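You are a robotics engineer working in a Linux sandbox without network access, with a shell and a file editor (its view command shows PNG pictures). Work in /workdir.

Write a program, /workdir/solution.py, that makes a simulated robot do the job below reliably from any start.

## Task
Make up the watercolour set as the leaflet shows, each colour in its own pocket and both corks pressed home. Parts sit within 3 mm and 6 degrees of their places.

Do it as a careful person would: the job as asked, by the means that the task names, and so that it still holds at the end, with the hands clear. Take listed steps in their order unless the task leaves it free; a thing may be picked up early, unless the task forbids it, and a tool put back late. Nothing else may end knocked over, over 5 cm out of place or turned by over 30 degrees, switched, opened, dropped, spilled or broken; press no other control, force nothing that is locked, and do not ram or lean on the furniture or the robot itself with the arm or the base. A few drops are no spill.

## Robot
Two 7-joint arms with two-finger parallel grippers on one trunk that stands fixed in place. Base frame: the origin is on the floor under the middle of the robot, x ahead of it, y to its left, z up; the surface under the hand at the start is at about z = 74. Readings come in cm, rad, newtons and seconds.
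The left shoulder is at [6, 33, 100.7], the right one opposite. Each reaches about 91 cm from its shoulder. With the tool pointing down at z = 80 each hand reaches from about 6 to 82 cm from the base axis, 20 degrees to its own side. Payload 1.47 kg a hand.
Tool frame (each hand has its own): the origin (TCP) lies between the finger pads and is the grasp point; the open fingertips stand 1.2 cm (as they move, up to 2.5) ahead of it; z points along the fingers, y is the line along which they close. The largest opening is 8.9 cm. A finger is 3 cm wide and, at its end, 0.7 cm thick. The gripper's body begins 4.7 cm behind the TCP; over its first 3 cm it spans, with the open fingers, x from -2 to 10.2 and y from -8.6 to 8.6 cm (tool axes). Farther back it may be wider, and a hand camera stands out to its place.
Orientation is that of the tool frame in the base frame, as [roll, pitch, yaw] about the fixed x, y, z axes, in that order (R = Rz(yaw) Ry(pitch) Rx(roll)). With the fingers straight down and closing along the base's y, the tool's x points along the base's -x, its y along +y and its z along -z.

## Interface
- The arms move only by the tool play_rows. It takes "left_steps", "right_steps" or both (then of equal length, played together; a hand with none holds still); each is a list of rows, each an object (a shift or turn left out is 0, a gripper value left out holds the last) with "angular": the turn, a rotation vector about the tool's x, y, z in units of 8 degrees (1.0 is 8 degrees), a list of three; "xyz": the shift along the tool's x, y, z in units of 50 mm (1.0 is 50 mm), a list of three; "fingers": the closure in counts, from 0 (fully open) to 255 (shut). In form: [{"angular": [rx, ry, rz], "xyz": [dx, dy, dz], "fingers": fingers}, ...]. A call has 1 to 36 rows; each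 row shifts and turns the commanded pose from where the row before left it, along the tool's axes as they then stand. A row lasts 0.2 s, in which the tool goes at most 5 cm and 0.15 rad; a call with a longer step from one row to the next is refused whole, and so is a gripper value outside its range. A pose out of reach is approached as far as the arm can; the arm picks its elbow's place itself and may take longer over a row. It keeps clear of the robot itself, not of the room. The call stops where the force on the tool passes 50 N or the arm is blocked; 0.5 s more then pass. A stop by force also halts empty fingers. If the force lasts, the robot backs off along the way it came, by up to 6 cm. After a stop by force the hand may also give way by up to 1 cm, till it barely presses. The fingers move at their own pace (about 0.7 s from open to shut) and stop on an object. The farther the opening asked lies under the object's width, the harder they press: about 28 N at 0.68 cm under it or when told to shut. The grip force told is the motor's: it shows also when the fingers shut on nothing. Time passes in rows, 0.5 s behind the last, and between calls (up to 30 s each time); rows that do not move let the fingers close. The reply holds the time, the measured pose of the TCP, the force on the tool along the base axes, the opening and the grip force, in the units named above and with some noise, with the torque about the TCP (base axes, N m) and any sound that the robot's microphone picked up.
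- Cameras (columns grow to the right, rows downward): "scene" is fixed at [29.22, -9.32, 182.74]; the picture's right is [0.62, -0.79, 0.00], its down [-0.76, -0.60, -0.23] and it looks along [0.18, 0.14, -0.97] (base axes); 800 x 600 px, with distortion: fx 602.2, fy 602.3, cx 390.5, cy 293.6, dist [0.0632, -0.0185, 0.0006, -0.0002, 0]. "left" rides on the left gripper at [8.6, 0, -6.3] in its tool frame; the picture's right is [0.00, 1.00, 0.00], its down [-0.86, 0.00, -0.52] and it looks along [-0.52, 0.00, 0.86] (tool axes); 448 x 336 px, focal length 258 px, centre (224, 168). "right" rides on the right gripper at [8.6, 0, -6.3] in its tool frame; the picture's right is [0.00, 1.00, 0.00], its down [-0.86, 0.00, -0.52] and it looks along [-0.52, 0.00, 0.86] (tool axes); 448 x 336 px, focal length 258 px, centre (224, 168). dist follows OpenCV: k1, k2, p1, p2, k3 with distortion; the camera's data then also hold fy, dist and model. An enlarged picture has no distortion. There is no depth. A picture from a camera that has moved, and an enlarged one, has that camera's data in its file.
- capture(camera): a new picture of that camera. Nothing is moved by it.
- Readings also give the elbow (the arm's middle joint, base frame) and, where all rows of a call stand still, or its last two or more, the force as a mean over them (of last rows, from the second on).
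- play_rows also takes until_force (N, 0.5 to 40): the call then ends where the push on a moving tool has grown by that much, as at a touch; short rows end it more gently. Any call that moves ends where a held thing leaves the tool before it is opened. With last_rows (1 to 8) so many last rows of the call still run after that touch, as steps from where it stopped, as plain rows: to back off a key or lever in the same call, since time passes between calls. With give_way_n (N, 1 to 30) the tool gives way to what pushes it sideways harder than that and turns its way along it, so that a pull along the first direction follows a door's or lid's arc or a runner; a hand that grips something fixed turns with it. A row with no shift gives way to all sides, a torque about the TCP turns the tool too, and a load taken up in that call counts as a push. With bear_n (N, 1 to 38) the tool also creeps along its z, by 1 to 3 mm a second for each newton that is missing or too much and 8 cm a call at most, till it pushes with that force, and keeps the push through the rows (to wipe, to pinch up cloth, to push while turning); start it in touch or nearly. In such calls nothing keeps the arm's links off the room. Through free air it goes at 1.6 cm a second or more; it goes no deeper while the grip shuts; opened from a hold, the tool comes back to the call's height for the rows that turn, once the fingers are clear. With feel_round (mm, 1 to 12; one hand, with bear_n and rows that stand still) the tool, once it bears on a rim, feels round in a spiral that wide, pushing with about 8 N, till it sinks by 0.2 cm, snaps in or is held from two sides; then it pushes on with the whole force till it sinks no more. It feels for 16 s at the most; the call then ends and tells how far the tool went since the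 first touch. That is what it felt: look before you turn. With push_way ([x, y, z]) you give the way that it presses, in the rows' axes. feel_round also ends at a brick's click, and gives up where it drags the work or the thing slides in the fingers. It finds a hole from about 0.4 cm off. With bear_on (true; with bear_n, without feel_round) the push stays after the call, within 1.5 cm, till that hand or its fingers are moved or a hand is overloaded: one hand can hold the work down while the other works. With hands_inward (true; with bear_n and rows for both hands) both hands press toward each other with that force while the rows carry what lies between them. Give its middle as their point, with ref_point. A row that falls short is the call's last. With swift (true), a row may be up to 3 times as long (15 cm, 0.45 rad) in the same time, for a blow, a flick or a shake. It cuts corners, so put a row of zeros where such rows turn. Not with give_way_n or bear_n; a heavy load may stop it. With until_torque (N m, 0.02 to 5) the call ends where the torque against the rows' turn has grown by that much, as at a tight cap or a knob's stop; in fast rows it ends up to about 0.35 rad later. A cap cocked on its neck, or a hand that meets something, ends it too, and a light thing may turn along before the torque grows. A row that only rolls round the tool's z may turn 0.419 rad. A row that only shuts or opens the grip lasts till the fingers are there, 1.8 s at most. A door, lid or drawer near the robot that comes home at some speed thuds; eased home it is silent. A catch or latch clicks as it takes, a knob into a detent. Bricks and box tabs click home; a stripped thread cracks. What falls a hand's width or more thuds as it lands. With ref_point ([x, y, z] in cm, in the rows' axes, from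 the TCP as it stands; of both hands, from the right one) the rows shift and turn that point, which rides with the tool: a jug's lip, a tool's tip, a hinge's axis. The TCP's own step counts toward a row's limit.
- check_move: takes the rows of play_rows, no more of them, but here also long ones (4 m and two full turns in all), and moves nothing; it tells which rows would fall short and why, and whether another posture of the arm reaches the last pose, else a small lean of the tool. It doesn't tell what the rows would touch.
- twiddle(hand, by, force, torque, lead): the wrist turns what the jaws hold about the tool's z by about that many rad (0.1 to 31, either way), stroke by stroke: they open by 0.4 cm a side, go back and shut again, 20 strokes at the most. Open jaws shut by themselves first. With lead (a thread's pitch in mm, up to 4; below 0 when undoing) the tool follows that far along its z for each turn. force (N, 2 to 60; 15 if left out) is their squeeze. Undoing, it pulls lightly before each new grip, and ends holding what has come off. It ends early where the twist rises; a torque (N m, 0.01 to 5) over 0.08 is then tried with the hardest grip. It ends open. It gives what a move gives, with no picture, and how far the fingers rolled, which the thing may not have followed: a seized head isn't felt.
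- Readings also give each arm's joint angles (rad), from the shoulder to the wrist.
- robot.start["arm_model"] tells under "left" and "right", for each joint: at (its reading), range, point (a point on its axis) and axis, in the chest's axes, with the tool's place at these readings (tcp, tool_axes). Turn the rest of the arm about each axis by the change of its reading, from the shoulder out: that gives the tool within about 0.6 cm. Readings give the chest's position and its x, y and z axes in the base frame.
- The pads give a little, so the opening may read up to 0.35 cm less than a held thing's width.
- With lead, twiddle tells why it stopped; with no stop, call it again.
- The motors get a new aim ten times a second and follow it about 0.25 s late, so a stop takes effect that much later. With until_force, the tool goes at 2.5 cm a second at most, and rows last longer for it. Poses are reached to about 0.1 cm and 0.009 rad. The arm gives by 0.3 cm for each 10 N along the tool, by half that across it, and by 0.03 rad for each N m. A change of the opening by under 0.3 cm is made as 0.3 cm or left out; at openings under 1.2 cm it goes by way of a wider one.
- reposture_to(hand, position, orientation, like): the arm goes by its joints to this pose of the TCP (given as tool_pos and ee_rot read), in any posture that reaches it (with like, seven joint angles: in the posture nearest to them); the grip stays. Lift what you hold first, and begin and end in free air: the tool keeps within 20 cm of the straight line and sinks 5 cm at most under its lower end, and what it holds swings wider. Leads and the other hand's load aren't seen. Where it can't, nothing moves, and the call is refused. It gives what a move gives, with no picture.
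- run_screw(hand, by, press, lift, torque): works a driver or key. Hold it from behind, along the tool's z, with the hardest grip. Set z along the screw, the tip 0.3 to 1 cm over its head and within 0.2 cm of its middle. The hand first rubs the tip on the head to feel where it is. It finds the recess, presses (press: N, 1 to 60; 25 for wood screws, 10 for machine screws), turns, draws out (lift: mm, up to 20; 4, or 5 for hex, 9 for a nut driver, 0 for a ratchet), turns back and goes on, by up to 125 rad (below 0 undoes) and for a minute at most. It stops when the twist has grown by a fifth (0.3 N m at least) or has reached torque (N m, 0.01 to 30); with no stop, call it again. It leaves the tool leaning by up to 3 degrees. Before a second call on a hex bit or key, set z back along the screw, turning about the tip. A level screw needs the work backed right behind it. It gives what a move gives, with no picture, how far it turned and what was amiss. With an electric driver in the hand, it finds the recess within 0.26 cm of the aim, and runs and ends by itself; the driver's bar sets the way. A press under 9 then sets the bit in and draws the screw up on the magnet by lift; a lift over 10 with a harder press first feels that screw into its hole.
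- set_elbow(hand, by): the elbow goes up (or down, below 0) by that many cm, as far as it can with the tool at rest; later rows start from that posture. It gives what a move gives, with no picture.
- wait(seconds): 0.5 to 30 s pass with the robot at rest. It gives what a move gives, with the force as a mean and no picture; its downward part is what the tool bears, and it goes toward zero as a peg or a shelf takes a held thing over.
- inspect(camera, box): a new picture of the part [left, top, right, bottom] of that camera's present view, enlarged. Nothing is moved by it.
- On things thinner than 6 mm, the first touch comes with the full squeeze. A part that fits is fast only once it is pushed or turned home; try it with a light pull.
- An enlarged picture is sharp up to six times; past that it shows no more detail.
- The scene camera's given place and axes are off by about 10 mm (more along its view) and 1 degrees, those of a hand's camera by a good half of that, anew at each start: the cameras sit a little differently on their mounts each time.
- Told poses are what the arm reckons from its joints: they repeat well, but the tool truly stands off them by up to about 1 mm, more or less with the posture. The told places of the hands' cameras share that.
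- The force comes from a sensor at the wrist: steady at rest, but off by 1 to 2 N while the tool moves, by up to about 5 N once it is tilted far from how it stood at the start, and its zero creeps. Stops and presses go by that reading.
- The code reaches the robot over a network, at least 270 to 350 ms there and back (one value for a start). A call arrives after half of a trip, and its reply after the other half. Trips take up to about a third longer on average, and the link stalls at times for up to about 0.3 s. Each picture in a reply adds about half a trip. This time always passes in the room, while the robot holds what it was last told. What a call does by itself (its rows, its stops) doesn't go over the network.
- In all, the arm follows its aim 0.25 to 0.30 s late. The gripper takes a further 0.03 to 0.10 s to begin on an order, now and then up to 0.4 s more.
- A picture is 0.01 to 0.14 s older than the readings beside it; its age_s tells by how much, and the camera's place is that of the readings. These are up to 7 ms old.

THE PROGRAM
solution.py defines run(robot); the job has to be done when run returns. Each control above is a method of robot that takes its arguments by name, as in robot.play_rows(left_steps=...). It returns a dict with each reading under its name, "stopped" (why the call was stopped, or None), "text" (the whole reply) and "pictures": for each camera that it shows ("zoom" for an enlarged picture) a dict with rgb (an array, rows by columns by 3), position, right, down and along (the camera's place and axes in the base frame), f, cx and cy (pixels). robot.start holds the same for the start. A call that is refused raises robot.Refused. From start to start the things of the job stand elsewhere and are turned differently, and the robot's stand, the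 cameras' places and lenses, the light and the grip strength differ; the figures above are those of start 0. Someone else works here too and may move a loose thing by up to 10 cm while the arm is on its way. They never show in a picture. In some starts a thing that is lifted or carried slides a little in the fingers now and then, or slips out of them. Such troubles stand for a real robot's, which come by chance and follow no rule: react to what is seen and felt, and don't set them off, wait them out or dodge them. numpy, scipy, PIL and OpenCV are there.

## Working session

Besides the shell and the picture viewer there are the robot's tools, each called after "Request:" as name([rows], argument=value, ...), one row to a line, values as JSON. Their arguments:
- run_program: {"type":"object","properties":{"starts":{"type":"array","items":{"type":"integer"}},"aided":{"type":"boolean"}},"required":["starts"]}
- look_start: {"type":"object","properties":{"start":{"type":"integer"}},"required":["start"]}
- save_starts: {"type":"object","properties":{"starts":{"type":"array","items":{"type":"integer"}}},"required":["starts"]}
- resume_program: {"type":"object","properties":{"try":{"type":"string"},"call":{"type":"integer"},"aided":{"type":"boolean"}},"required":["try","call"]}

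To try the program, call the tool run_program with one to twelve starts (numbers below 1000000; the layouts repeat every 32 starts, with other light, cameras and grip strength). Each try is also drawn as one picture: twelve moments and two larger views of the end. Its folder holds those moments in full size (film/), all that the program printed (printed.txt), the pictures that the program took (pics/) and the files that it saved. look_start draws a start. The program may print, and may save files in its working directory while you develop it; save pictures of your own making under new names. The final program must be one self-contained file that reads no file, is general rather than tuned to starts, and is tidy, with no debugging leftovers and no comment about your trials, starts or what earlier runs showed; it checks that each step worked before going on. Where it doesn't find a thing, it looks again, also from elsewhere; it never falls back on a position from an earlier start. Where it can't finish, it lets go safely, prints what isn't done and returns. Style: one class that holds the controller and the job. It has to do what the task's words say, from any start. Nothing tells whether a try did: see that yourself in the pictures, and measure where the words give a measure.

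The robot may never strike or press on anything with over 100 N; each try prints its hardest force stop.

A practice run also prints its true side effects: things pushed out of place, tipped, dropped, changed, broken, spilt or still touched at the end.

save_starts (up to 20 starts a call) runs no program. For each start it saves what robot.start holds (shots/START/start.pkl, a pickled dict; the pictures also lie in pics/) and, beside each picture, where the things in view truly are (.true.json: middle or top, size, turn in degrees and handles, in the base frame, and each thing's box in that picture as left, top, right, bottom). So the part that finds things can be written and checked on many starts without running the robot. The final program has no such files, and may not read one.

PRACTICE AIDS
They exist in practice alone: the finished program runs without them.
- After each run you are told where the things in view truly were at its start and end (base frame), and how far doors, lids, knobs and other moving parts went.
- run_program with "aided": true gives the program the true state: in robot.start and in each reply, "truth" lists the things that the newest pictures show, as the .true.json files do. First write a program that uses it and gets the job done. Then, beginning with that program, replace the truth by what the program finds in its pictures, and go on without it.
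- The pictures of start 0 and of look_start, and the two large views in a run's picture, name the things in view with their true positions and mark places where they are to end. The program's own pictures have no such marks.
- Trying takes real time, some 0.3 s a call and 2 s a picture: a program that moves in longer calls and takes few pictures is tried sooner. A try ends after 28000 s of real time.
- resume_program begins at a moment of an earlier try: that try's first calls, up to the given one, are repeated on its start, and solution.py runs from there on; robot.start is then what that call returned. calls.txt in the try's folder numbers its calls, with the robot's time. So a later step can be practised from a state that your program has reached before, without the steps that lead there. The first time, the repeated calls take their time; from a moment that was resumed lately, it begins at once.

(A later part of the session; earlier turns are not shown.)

View /tmp/s2.png

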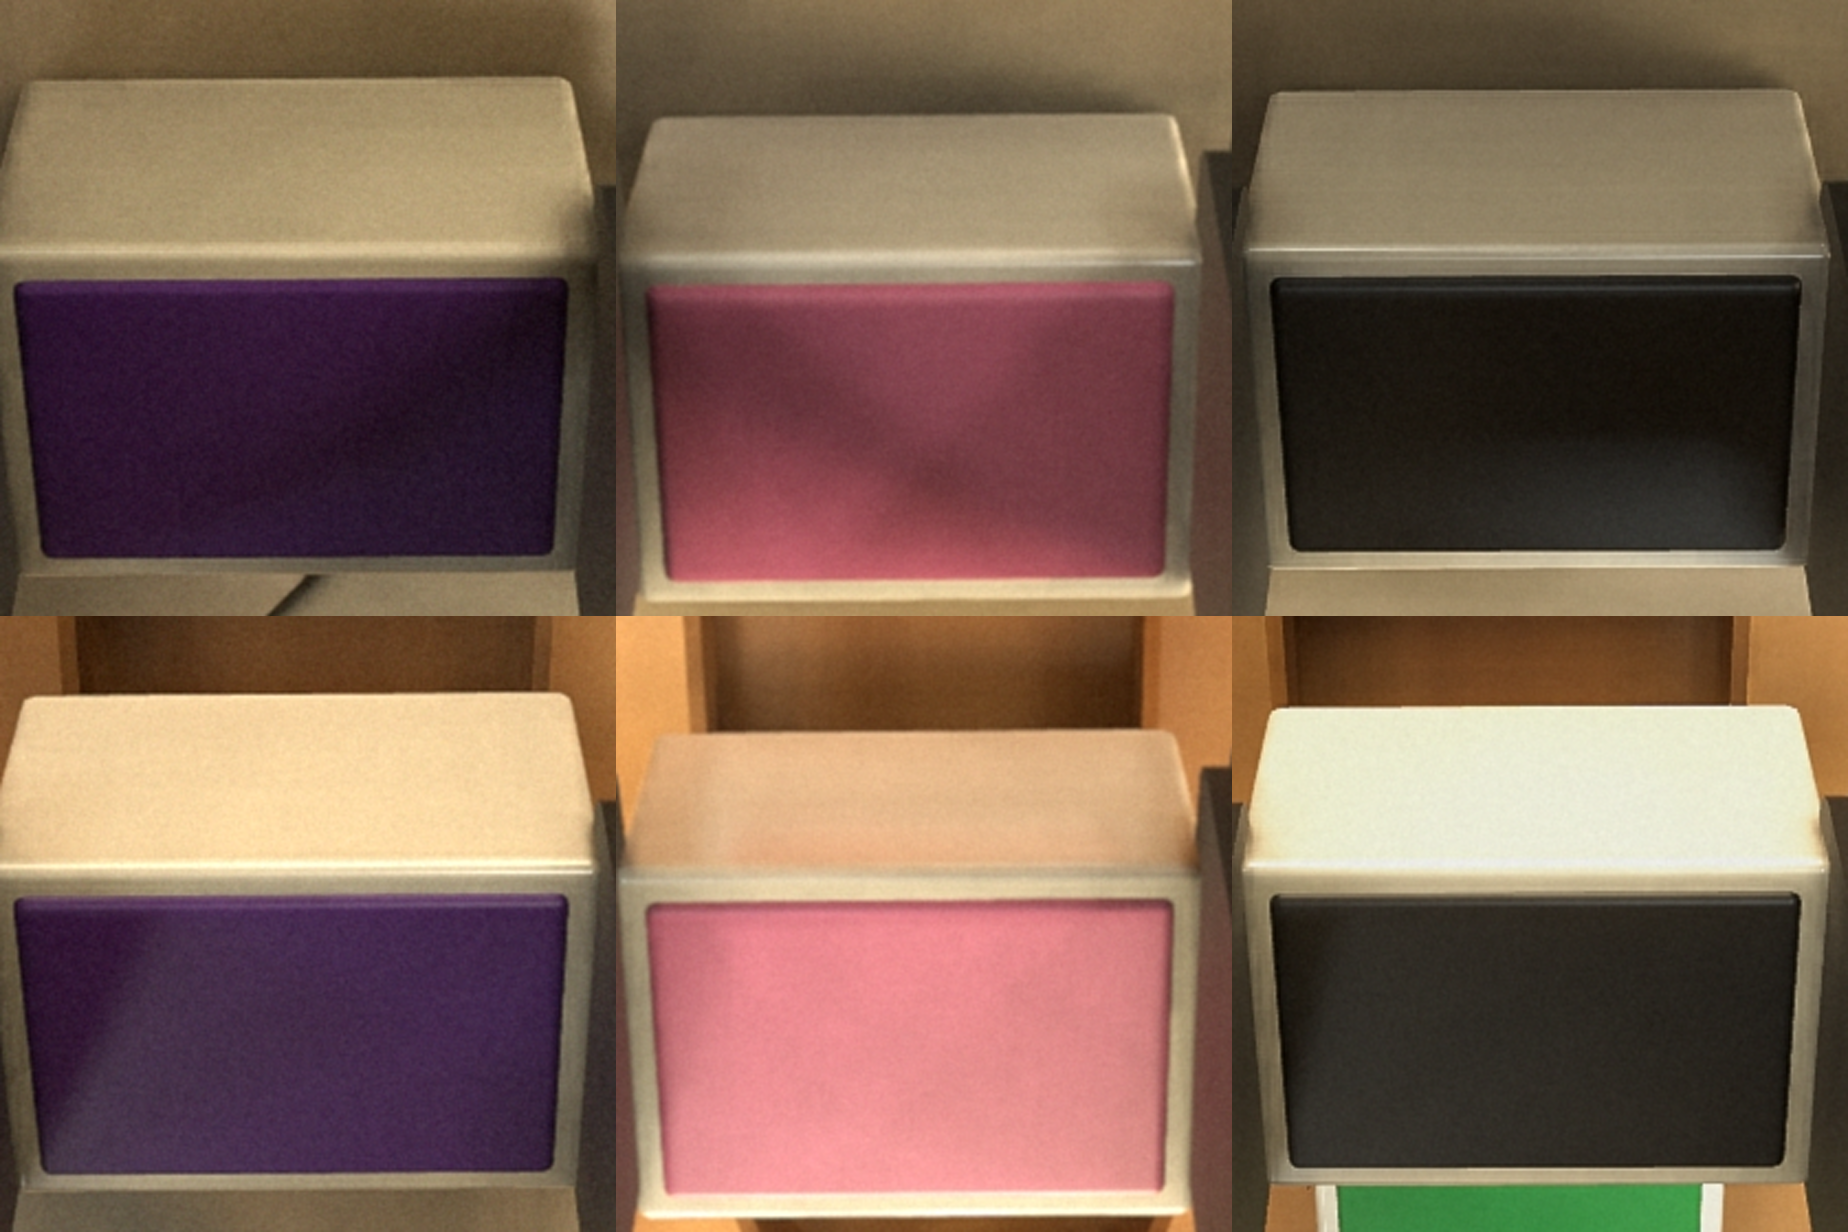

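```bash
cd /workdir && wc -l src/*.py && cat src/10_head.py src/20_init.py src/30_geom.py
```

```text
   78 src/10_head.py
   20 src/20_init.py
   99 src/30_geom.py
  157 src/40_motion.py
  145 src/50_vision.py
  236 src/60_find.py
  175 src/70_plan.py
  256 src/80_job.py
    4 src/90_run.py
 1170 total
"""Makes up the watercolour set as its leaflet shows.

Lengths are in cm, angles in rad. A pose is a 4 x 4 matrix in the base frame. A thing's own frame
has its origin in the middle of its foot. A stance (x, y, z, heading, tilt) is a pose of a tool:
the hand camera lies toward the heading, and the tilt swings the fingers that way.
"""
import itertools

import cv2
import numpy as np
from scipy.optimize import least_squares
from scipy.spatial.transform import Rotation

TABLE = 74.0
SIDE = {"left": 1, "right": -1}
UP = np.array([0.0, 0.0, 1.0])

# The hand camera in its tool's frame: right, down, along and place.
MOUNT = np.array([[0, -0.85628, -0.51651, 8.6], [1, 0, 0, 0], [0, -0.51651, 0.85628, -6.3], [0, 0, 0, 1]])

# Per kind: half length, half width, corner radius and height of the body.
BODY = {
    "pan": (1.3, 1.8, 0.0, 1.8),
    "jar": (1.9, 1.9, 1.9, 4.0),
    "cork": (1.62, 1.62, 1.62, 2.1),
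    "dish": (2.6, 2.6, 2.6, 1.9),
    "brush": (0.6, 0.6, 0.6, 12.6),
    "holder": (3.0, 3.0, 0.0, 3.0),
    "socket": (1.0, 1.0, 1.0, 1.6),
    "block": (15.0, 7.0, 0.0, 2.6),
}

# The leaflet's steps in their order: each part's kind and where its foot belongs on the block.
PARTS = {
    "yellow pan": ("pan", (-11.6, 3.4, 1.8)),
    "orange pan": ("pan", (-7.6, 3.4, 1.8)),
    "red pan": ("pan", (-3.6, 3.4, 1.8)),
    "pink pan": ("pan", (0.4, 3.4, 1.8)),
    "purple pan": ("pan", (-11.6, -3.4, 1.8)),
    "blue pan": ("pan", (-7.6, -3.4, 1.8)),
    "green pan": ("pan", (-3.6, -3.4, 1.8)),
    "black pan": ("pan", (0.4, -3.4, 1.8)),
    "teal jar": ("jar", (5.6, 3.6, 1.8)),
    "grey jar": ("jar", (11.6, 3.6, 1.8)),
    "first cork": ("cork", (5.6, 3.6, 5.0)),
    "second cork": ("cork", (11.6, 3.6, 5.0)),
    "dish": ("dish", (6.4, -3.6, 1.8)),
    "brush": ("brush", (12.4, -3.6, 1.8)),
}
CORKED = {"first cork": "teal jar", "second cork": "grey jar"}

# What a thing's top looks like beside the table: its kind, hue in degrees (None: no hue), and the
# bounds of its saturation, its lightness and how much lighter its second zone is (natural logs).
LOOKS = {
    "yellow pan": ("pan", 85, (0.35, 2.0), (-0.5, 0.7), (-0.1, 0.9)),
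    "orange pan": ("pan", 48, (0.35, 1.4), (-0.7, 0.5), (0.08, 0.9)),
    "red pan": ("pan", 2, (0.35, 1.6), (-1.0, 0.3), (0.1, 1.3)),
    "pink pan": ("pan", -32, (0.2, 0.8), (-0.25, 0.8), (-0.25, 0.5)),
    "purple pan": ("pan", -66, (0.25, 1.3), (-0.9, 0.4), (-0.1, 1.2)),
    "blue pan": ("pan", -108, (0.3, 1.3), (-0.9, 0.4), (0.0, 1.2)),
    "green pan": ("pan", 145, (0.3, 1.5), (-0.9, 0.3), (0.1, 1.2)),
    "black pan": ("pan", None, (0.0, 0.16), (-1.4, 0.1), (0.2, 1.8)),
    "teal jar": ("jar", 180, (0.12, 1.0), (-0.8, 0.6), (-2.0, -0.25)),
    "grey jar": ("jar", None, (0.0, 0.16), (-0.6, 0.7), (-2.0, -0.25)),
    "cork": ("cork", 61, (0.27, 0.7), (-0.6, 0.5), (-0.45, 0.6)),
    "dish": ("dish", None, (0.0, 0.16), (-0.15, 0.9), (-1.0, -0.06)),
    "holder": ("holder", 48, (0.0, 0.36), (-0.8, 0.3), (-2.0, -0.1)),
    "block": ("block", 53, (0.28, 0.7), (-0.8, 0.5), (-1.0, 1.0)),
}

# The leaflet's board: half its width, its height, and how far it leans back for each cm up.
LEAFLET_HALF, LEAFLET_HEIGHT, LEAFLET_LEAN = 21.0, 26.5, 0.505

ARM_LENGTH = 64.6       # shoulder to wrist, all but stretched
POCKET_DEPTH = {"pan": 0.8, "jar": 0.8, "dish": 0.8, "cork": 0.8, "brush": 2.4}
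GRIP_HEIGHT = {"pan": 0.95, "jar": 1.6, "dish": 0.95, "cork": 1.1, "brush": 6.4}
RISE = {"pan": 5.0, "jar": 5.0, "dish": 5.0, "cork": 5.0, "brush": 8.0}
MOST_TILT = {"pan": 30, "jar": 42, "dish": 30, "cork": 24, "brush": 42}


class WatercolourJob:
    """Finds the parts with the hand cameras and puts them into the block, one at a time."""

    def __init__(self, robot):
        self.robot = robot
        self.readings = dict(robot.start)
        self.bias = {hand: np.zeros(3) for hand in SIDE}   # the camera's reckoning less the arm's
        self.command = {hand: self.told_pose(hand) for hand in SIDE}
        self.stance = {}
        self.mount_error = {hand: np.eye(4) for hand in SIDE}
        self.table_colour = {}
        self.block = None
        self.leaflet = None
        self.table_outline = None
        self.loose = {}         # name: pose, of what stands on the table
        self.placed = set()
        self.held = None        # name and pose in the tool's frame
        self.hand = None        # the hand that is out over the table

    # ------------------------------------------------------------------ geometry

    @staticmethod
    def pose(place=(0, 0, 0), turn=(0, 0, 0)):
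        """The pose with this place and this rotation vector."""
        result = np.eye(4)
        result[:3, :3] = cv2.Rodrigues(np.array(turn, float))[0]
        result[:3, 3] = place
        return result

    @staticmethod
    def apply(pose, points):
        return np.asarray(points, float) @ pose[:3, :3].T + pose[:3, 3]

    @staticmethod
    def yaw(pose):
        return np.arctan2(pose[1, 0], pose[0, 0])

    @staticmethod
    def wrap(angle, period=2 * np.pi):
        return (angle + period / 2) % period - period / 2

    def upright(self, x, y, z, yaw=0.0):
        return self.pose((x, y, z), (0, 0, yaw))

    def tool_pose(self, stance):
        x, y, z, heading, tilt = stance
        return self.upright(x, y, z, heading) @ self.pose(turn=(0, -tilt, 0)) @ np.diag([1.0, -1, -1, 1])

    @staticmethod
    def ring(radius, z, x=0.0, y=0.0, count=36):
        """Points on a level circle, each with its tangent."""
        a = np.arange(count) * 2 * np.pi / count
        return np.c_[x + radius * np.cos(a), y + radius * np.sin(a), z + 0 * a, -np.sin(a), np.cos(a), 0 * a]

    @staticmethod
    def rectangle(half_x, half_y, z, x=0.0, y=0.0, step=0.3):
        """Points on a level rectangle, each with its tangent."""
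        rows = []
        for sign in (-1, 1):
            rows += [(x + sign * half_x, y + t, z, 0, sign, 0)
                     for t in np.linspace(0.25 - half_y, half_y - 0.25, int(2 * half_y / step))]
            rows += [(x + t, y + sign * half_y, z, -sign, 0, 0)
                     for t in np.linspace(0.25 - half_x, half_x - 0.25, int(2 * half_x / step))]
        return np.array(rows)

    def top_edges(self, kind):
        """The edges on a thing's top face, in its own frame."""
        top = BODY[kind][3]
        if kind == "pan":
            return self.rectangle(1.1, 1.6, top)
        if kind == "jar":
            return np.vstack([self.ring(1.78, top), self.ring(1.3, top)])
        if kind == "cork":
            return self.ring(1.62, top)
        if kind == "dish":
            return np.vstack([self.ring(2.62, top), self.ring(2.3, top)])
        if kind == "holder":
            return self.rectangle(3.0, 3.0, top)
        edges = [self.rectangle(15.0, 7.0, top, step=0.5)]
        for part, (x, y, _) in PARTS.values():
            half_x, half_y = BODY[part][0] + 0.09, BODY[part][1] + 0.09
            if part == "pan":
                edges.append(self.rectangle(half_x, half_y, top, x, y, 0.4))
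            elif part in ("jar", "dish"):
                edges.append(self.ring(half_x, top, x, y))
        return np.vstack(edges)

    def load_edges(self, kind, camera):
        """The edges of a held part that a camera at this place sees, all in the part's own frame."""
        def facing(edges, sign=1):
            toward = camera[:2] - edges[:, :2]
            cosine = (edges[:, 4] * toward[:, 0] - edges[:, 3] * toward[:, 1]) / np.linalg.norm(toward, axis=1)
            return edges[sign * (cosine - 0.15) > 0]

        def rings(*sizes):
            return np.vstack([self.ring(radius, z, count=48) for radius, z in sizes])

        if kind == "pan":
            foot, rim, paint = (self.rectangle(1.3 - inset, 1.8 - inset, z, step=0.2)
                                for inset, z in ((0.025, 0.025), (0.025, 1.68), (0.2, 1.8)))
            return np.vstack([facing(foot), facing(rim, -1), paint])
        if kind == "jar":
            return np.vstack([facing(rings((1.89, 0))), rings((1.75, 4.0), (1.36, 4.0))])
        if kind == "dish":
            return np.vstack([facing(rings((2.59, 0.02))), rings((2.6, 1.9), (2.3, 1.9))])
        if kind == "cork":
            return np.vstack([facing(rings((1.585, 0.91))), facing(rings((1.54, 2.1)), -1)])
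        sides = [(0, y, z, 0, 0, 1) for y in (-0.59, 0.59) for z in np.arange(0.4, 4.5, 0.25)]
        arcs = rings((0.58, 0), (0.56, 8.0), (0.56, 9.6))
        return np.vstack([sides, arcs[arcs[:, 0] > 0.3]])

    def hull(self, kind):
        """Points round the foot and the top of a thing's body, in its own frame."""
        half_x, half_y, radius, top = BODY[kind]
        if radius:
            return np.vstack([self.ring(radius, z, count=12)[:, :3] for z in (0, top)])
        return np.array(list(itertools.product((-half_x, 0, half_x), (-half_y, 0, half_y), (0, top))))
```

```bash
cd /workdir && cat src/40_motion.py src/50_vision.py
```

```text
    # ------------------------------------------------------------------ moving

    def call(self, control, **arguments):
        reply = getattr(self.robot, control)(**arguments)
        self.readings.update(reply)
        return reply

    def told_pose(self, hand):
        turn = Rotation.from_euler("xyz", self.readings[hand + "_ee_rot"]).as_rotvec()
        return self.pose(self.readings[hand + "_tool_pos"] + self.bias[hand], turn)

    def opening(self, hand):
        return self.readings[hand + "_opening"]

    @staticmethod
    def fingertip(opening):
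        """How far the fingertips stand ahead of the TCP at this opening."""
        return np.sqrt(5.5 ** 2 - (opening / 2 - 0.9) ** 2) - 3.0

    @staticmethod
    def counts(opening):
        return int(np.clip(round(255 * (1 - opening / 8.9)), 0, 255))

    @staticmethod
    def between(stances, step, turn):
        """The way through these stances in steps of at most step cm and turn rad, without the first."""
        way = []
        for a, b in itertools.pairwise(np.array(stances, float)):
            count = int(max(np.linalg.norm((b - a)[:3]) / step, np.linalg.norm((b - a)[3:]) / turn)) + 1
            way += list(np.linspace(a, b, count + 1)[1:])
        return way

    def play(self, hand, poses, opening=None, **options):
        """Plays one row for each pose. Tells whether the call ran through and the tool got there."""
        for first in range(0, len(poses), 36):
            chain = [self.command[hand]] + poses[first:first + 36]
            rows = []
            for before, after in itertools.pairwise(chain):
                step = np.linalg.inv(before) @ after
                turn = Rotation.from_matrix(step[:3, :3]).as_rotvec(degrees=True)
                rows.append({"xyz": (step[:3, 3] / 5).tolist(), "angular": (turn / 8).tolist()})
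            if opening is not None:
                rows[0]["fingers"] = self.counts(opening)
            stopped = self.call("play_rows", **{hand + "_steps": rows}, **options)["stopped"]
            told = self.told_pose(hand)
            if stopped or "bear_n" in options or np.linalg.norm(told[:3, 3] - chain[-1][:3, 3]) > 0.4:
                self.resume_from(hand, told, chain, "until_force" in options and "as was asked" in str(stopped))
                return False
            self.command[hand] = chain[-1]
        return True

    def resume_from(self, hand, told, chain, on_line):
        """After a call that ended early, takes the commanded pose to be where the tool got."""
        place, way = told[:3, 3], (chain[-1] - chain[0])[:3, 3]
        if on_line:
            place = chain[0][:3, 3] + way * ((place - chain[0][:3, 3]) @ way) / (way @ way)
        if np.linalg.norm(chain[0][:3, :3] - chain[-1][:3, :3]) < 0.001:
            self.stance[hand] = np.r_[place, self.stance[hand][3:]]
            self.command[hand] = self.pose(place - chain[0][:3, 3]) @ chain[0]
        else:
            outward = self.outward(hand, place)
            heading = outward + self.wrap(np.arctan2(told[0, 1], -told[1, 1]) - outward)
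            self.stance[hand], self.command[hand] = np.r_[place, heading, np.arcsin(told[2, 0])], told

    def move(self, hand, *stances, step=4.0, **options):
        """Moves the tool in straight lines through these stances."""
        way = self.between([self.stance[hand], *stances], step, 0.13)
        if not self.play(hand, [self.tool_pose(stance) for stance in way], **options):
            return False
        self.stance[hand] = way[-1]
        return True

    def shift(self, hand, by, **options):
        return self.move(hand, self.stance[hand] + np.r_[by, 0, 0], **options)

    def grip(self, hand, opening):
        self.call("play_rows", **{hand + "_steps": [{"fingers": self.counts(opening)}]})

    def touch_down(self, hand, depth, force):
        """Lowers the tool gently by up to depth. Tells whether it met something."""
        return not self.shift(hand, -depth * UP, step=0.12, until_force=force)

    def joint_frames(self, hand, angles):
        """The tool's pose and a point on each joint's axis at these joint angles."""
        model = self.robot.start["arm_model"][hand]
        frame, points = self.pose(self.robot.start["chest position"]), []
        for axis, point, reading, angle in zip(model["axis"], model["point"], model["at"], angles):
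            points.append(self.apply(frame, point))
            turn = self.pose(turn=np.multiply(axis, angle - reading))
            frame = frame @ self.pose(point) @ turn @ self.pose(np.negative(point))
        tool = self.pose(model["tcp"])
        tool[:3, :3] = np.transpose(model["tool_axes"])
        return frame @ tool, points

    def shoulder(self, hand):
        return np.add(self.robot.start["chest position"], self.robot.start["arm_model"][hand]["point"][0])

    def home(self, hand):
        return np.array([50.0, 48.0 * SIDE[hand], 108.0, 0.0, 0.0])

    def take_posture(self, hand):
        """Takes the arm home with its elbow up and outward, which leaves all its joints room."""
        goal = self.tool_pose(self.home(hand))

        def misfit(angles):
            tool, points = self.joint_frames(hand, angles)
            arm, elbow = points[4] - points[0], points[3] - points[0]
            outward = np.cross(UP, arm) * SIDE[hand]
            upward = np.cross(arm, outward) * SIDE[hand] / np.linalg.norm(arm)
            swing = np.arctan2(elbow @ outward, elbow @ upward)
            return np.r_[tool[:3, 3] - goal[:3, 3], 10 * (tool - goal)[:3, :3].ravel(), 10 * (swing - 0.6)]

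        like = least_squares(misfit, [-1.5, 0.6, 1.6, 1.7, -0.5, 1.4, 0.3]).x
        self.call("reposture_to", hand=hand, position=goal[:3, 3].tolist(), like=like.tolist(),
                  orientation=Rotation.from_matrix(goal[:3, :3]).as_euler("xyz").tolist())
        self.command[hand], self.stance[hand] = goal, self.home(hand)

    def get_ready(self, hand):
        """Lifts the tool from where it stands, well clear of everything, and takes it home."""
        start = self.told_pose(hand)
        self.command[hand], self.stance[hand] = start, np.r_[start[:3, 3], 0, 0]
        corners = [self.stance[hand], (*start[:2, 3], 110, 0, 0), (45, 40 * SIDE[hand], 110, 0, 0)]
        self.play(hand, [self.pose(s[:3] - start[:3, 3]) @ start for s in self.between(corners, 4.0, 1.0)])
        self.take_posture(hand)

    def use(self, hand):
        """Makes this the hand that is out over the table (None: neither); the other goes home."""
        if self.hand not in (None, hand):
            other = self.hand
            if not self.travel(other, self.home(other)) or self.readings[other + "_joint angles"][1] < 0.2:
                self.get_ready(other)
        self.hand = hand

    def travel(self, hand, goal, opening=None):
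        """Takes the tool to a stance along a way that keeps it and its load clear of everything."""
        way = self.find_way(hand, self.stance[hand], np.array(goal), max(self.opening(hand), opening or 0))
        return way is not None and self.move(hand, *way, opening=opening, step=3.0 if self.held else 4.5)

    def look(self, hand, at=None):
        """A picture from the hand's camera; with at, enlarged to just take in these points."""
        if at is None:
            view = self.as_view(hand, self.call("capture", camera=hand)["pictures"][hand])
            self.bias[hand] += 0.3 * (view["tool"] - self.told_pose(hand))[:3, 3]
            off = (view["tool"] - self.command[hand])[:3, 3]
            off -= 0.6 * np.clip(off, -0.08, 0.08)
            self.command[hand] = self.pose(off) @ self.command[hand]
            self.stance[hand] = self.stance[hand] + np.r_[off, 0, 0]
            return view
        lens = self.robot.start["pictures"][hand]
        local = self.apply(np.linalg.inv(self.told_pose(hand) @ MOUNT @ self.mount_error[hand]), at)
        pixels = local[:, :2] / local[:, 2:] * lens["f"] + (lens["cx"], lens["cy"])
        size = np.array(lens["rgb"].shape[1::-1])
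        half = size * min(0.5, ((np.ptp(pixels, axis=0) / 2 + 16) / size).max())
        middle = np.clip((pixels.min(0) + pixels.max(0)) / 2, half, size - half)
        box = np.r_[middle - half, middle + half].round().astype(int).tolist()
        return self.as_view(hand, self.call("inspect", camera=hand, box=box)["pictures"]["zoom"])

    # ------------------------------------------------------------------ measuring in pictures

    def as_view(self, hand, picture):
        """A hand camera's picture, ready for measuring."""
        told = np.eye(4)
        told[:3, :3] = Rotation.from_matrix(np.c_[picture["right"], picture["down"], picture["along"]]).as_matrix()
        told[:3, 3] = picture["position"]
        lens = np.array([[picture["f"], 0, picture["cx"] - 0.5], [0, picture["f"], picture["cy"] - 0.5], [0, 0, 1]])
        view = {"hand": hand, "told": told, "lens": lens, "tool": told @ np.linalg.inv(MOUNT),
                "image": cv2.GaussianBlur(picture["rgb"].astype(np.float32), (0, 0), 0.7),
                "free": np.ones(picture["rgb"].shape[:2], np.uint8)}
        half, tip = self.opening(hand) / 2, self.fingertip(self.opening(hand))
        for sign in (-1, 1):
            corners = [(x, sign * (half + y), z) for x in (-1.7, 1.7)
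                       for y, z in ((-0.1, tip + 0.1), (0.9, tip + 0.1), (1.6, tip - 1.5), (2.6, -3), (-0.1, -3))]
            self.hide(view, self.apply(view["tool"], corners))
        return view

    def camera(self, view):
        return view["told"] @ self.mount_error[view["hand"]]

    def project(self, view, points):
        local = self.apply(np.linalg.inv(self.camera(view)), points)
        return (local / np.maximum(local[..., 2:], 0.5) @ view["lens"].T)[..., :2]

    def hide(self, view, points):
        """Rules out the part of the picture that a body with these corners covers."""
        pixels = np.clip(self.project(view, points), -4000, 4000).round().astype(np.int32)
        cv2.fillConvexPoly(view["free"], cv2.convexHull(pixels), 0)

    @staticmethod
    def sample(image, pixels):
        grid = pixels.reshape(-1, pixels.shape[-2], 2).astype(np.float32)
        values = cv2.remap(image, grid, None, cv2.INTER_LINEAR)
        return values.reshape(pixels.shape[:-1] + image.shape[2:])

    def shown(self, view, points):
        """Which of these points the picture shows."""
        return self.sample(view["free"], self.project(view, points)) > 0

    def from_above(self, view, centre, half, z, scale):
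        """The level z round centre as seen from straight above (x along rows), and where it is valid."""
        n = int(half / scale)
        plane = np.array([[scale, 0, centre[0] - n * scale], [0, scale, centre[1] - n * scale], [0, 0, z], [0, 0, 1]])
        warp = view["lens"] @ np.linalg.inv(self.camera(view))[:3] @ plane
        size, flags = (2 * n + 1, 2 * n + 1), cv2.INTER_LINEAR | cv2.WARP_INVERSE_MAP
        cols, rows = np.meshgrid(np.arange(size[0]), np.arange(size[1]))
        depth = warp[2, 0] * cols + warp[2, 1] * rows + warp[2, 2]
        valid = cv2.warpPerspective(view["free"], warp, size, flags=flags) * (depth > 1)
        image = cv2.warpPerspective(view["image"], warp, size, flags=flags)
        return image, cv2.erode(valid, np.ones((5, 5), np.uint8)), plane

    @staticmethod
    def edge_fields(image, blur, faint):
        """Cosine and sine of twice the edges' normal angle; they fade where the slope is under faint."""
        image = cv2.GaussianBlur(np.log(image + 25), (0, 0), blur)
        gx, gy = cv2.Sobel(image, -1, 1, 0) / 8, cv2.Sobel(image, -1, 0, 1) / 8
        power = (gx * gx + gy * gy).sum(2) + faint ** 2
        return (gx * gx - gy * gy).sum(2) / power, (2 * gx * gy).sum(2) / power

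    def match(self, view, kind, centre, reach, foot, least, near_yaw=None):
        """Upright poses within reach of centre at which the picture's edges run like this kind's."""
        edges, scale = self.top_edges(kind), 0.3 if kind == "block" else 0.15
        size = int(np.linalg.norm(edges[:, :2], axis=1).max() / scale) + 2
        image, valid, plane = self.from_above(view, centre, reach + (size + 3) * scale, foot + BODY[kind][3], scale)
        fields = [field * valid for field in self.edge_fields(image, 0.7, 0.035)]
        period, count = {"pan": (np.pi, 18), "holder": (np.pi / 2, 12), "block": (2 * np.pi, 120)}.get(kind, (0, 1))
        best = np.zeros(valid.shape, np.float32)
        turns = np.zeros_like(best)
        turn = period / count
        for yaw in np.arange(count) * turn if near_yaw is None else near_yaw + turn * np.arange(-1, 2):
            cells = (self.apply(self.upright(0, 0, 0, yaw), edges[:, :3])[:, :2] / scale).round().astype(int) + size
            doubled = 2 * (np.arctan2(edges[:, 4], edges[:, 3]) + yaw)
            score = 0
            for field, weights in zip(fields, (np.cos(doubled), np.sin(doubled))):
                kernel = np.zeros((2 * size + 1, 2 * size + 1), np.float32)
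                np.add.at(kernel, (cells[:, 1], cells[:, 0]), -weights / len(edges))
                score = score + cv2.filter2D(field, -1, kernel, borderType=cv2.BORDER_CONSTANT)
            turns[score > best] = yaw
            best = np.maximum(best, score)
        peaks = (best > least) & (best == cv2.dilate(best, np.ones((size, size), np.uint8)))
        found = []
        for row, col in zip(*np.nonzero(peaks)):
            x, y = (plane @ (col, row, 1))[:2]
            if np.hypot(x - centre[0], y - centre[1]) <= reach:
                found.append((float(best[row, col]), self.upright(x, y, foot, turns[row, col])))
        return sorted(found, key=lambda item: -item[0])

    def normals(self, view, pose, edges):
        """Where these edge points lie in the picture, and their normals there."""
        pixels = self.project(view, self.apply(pose, edges[:, :3]))
        along = self.project(view, self.apply(pose, edges[:, :3] + 0.01 * edges[:, 3:])) - pixels
        return pixels, along[:, ::-1] * (1, -1) / (np.linalg.norm(along, axis=1, keepdims=True) + 1e-9)

    def trace(self, view, pose, edges, span):
        """Looks across each edge point, span pixels either way, for the picture's edge.

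        Gives the points that have one, where it lies, its normals, and how many points were in view.
        """
        pixels, normal = self.normals(view, pose, edges)
        along = normal[:, ::-1] * (1, -1)
        steps = np.arange(-span - 1, span + 1.01, 0.5)
        line = pixels[:, None] + steps[:, None] * normal[:, None]
        profile = sum(self.sample(view["image"], line + k * along[:, None]) for k in (-1, 0, 1)) / 3
        slope = np.linalg.norm(profile[:, 2:] - profile[:, :-2], axis=2)
        before, here, after, steps = slope[:, :-2], slope[:, 1:-1], slope[:, 2:], steps[2:-2]
        merit = here * (here >= before) * (here >= after) * np.exp(-0.5 * (steps / span) ** 2)
        pick = (np.arange(len(edges)), merit.argmax(1))
        shift = steps[pick[1]] + 0.25 * (before - after)[pick] / np.minimum((before - 2 * here + after)[pick], -1e-6)
        in_view = self.sample(view["free"], line).all(1)
        good = in_view & (merit[pick] > 1 + 0.012 * profile.mean((1, 2)))
        return edges[good, :3], (pixels + shift[:, None] * normal)[good], normal[good], in_view.sum()

    def refine(self, view, pose, edges, freedom, spans):
        """Fits a pose to the picture's edges, held to the given one by freedom (cm and rad, own axes).

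        Gives the pose, the share of the edge points in view that it explains, and these points.
        """
        freedom, change, traced, share = np.array(freedom, float), np.zeros(6), None, 0.0

        def moved(x):
            return pose @ self.pose(x[:3] * freedom[:3], x[3:] * freedom[3:])

        def misfit(x):
            return ((self.project(view, self.apply(moved(x), traced[0])) - traced[1]) * traced[2]).sum(1)

        for span in spans:
            *traced, in_view = self.trace(view, moved(change), edges, span)
            if len(traced[0]) < 12:
                return pose, 0.0, None
            width = max(0.5, span / 4)
            for _ in range(4):
                error = misfit(change)
                slopes = np.stack([(misfit(change + step) - error) / 1e-3 for step in np.eye(6) * 1e-3], 1)
                weighted = slopes.T / (1 + (error / width) ** 2)
                change -= np.linalg.solve(weighted @ slopes + np.eye(6), weighted @ error + change)
            near = abs(misfit(change)) < 1.0
            share = near.sum() / in_view
        return moved(change), share, [item[near] for item in traced]

    def colour(self, view, pose, points):
        """The median colour at these points of a thing, as a share of the table's colour."""
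        values = self.sample(view["image"], self.project(view, self.apply(pose, points[:, :3])))
        return np.median(values, 0) / self.table_colour[view["hand"]]
```

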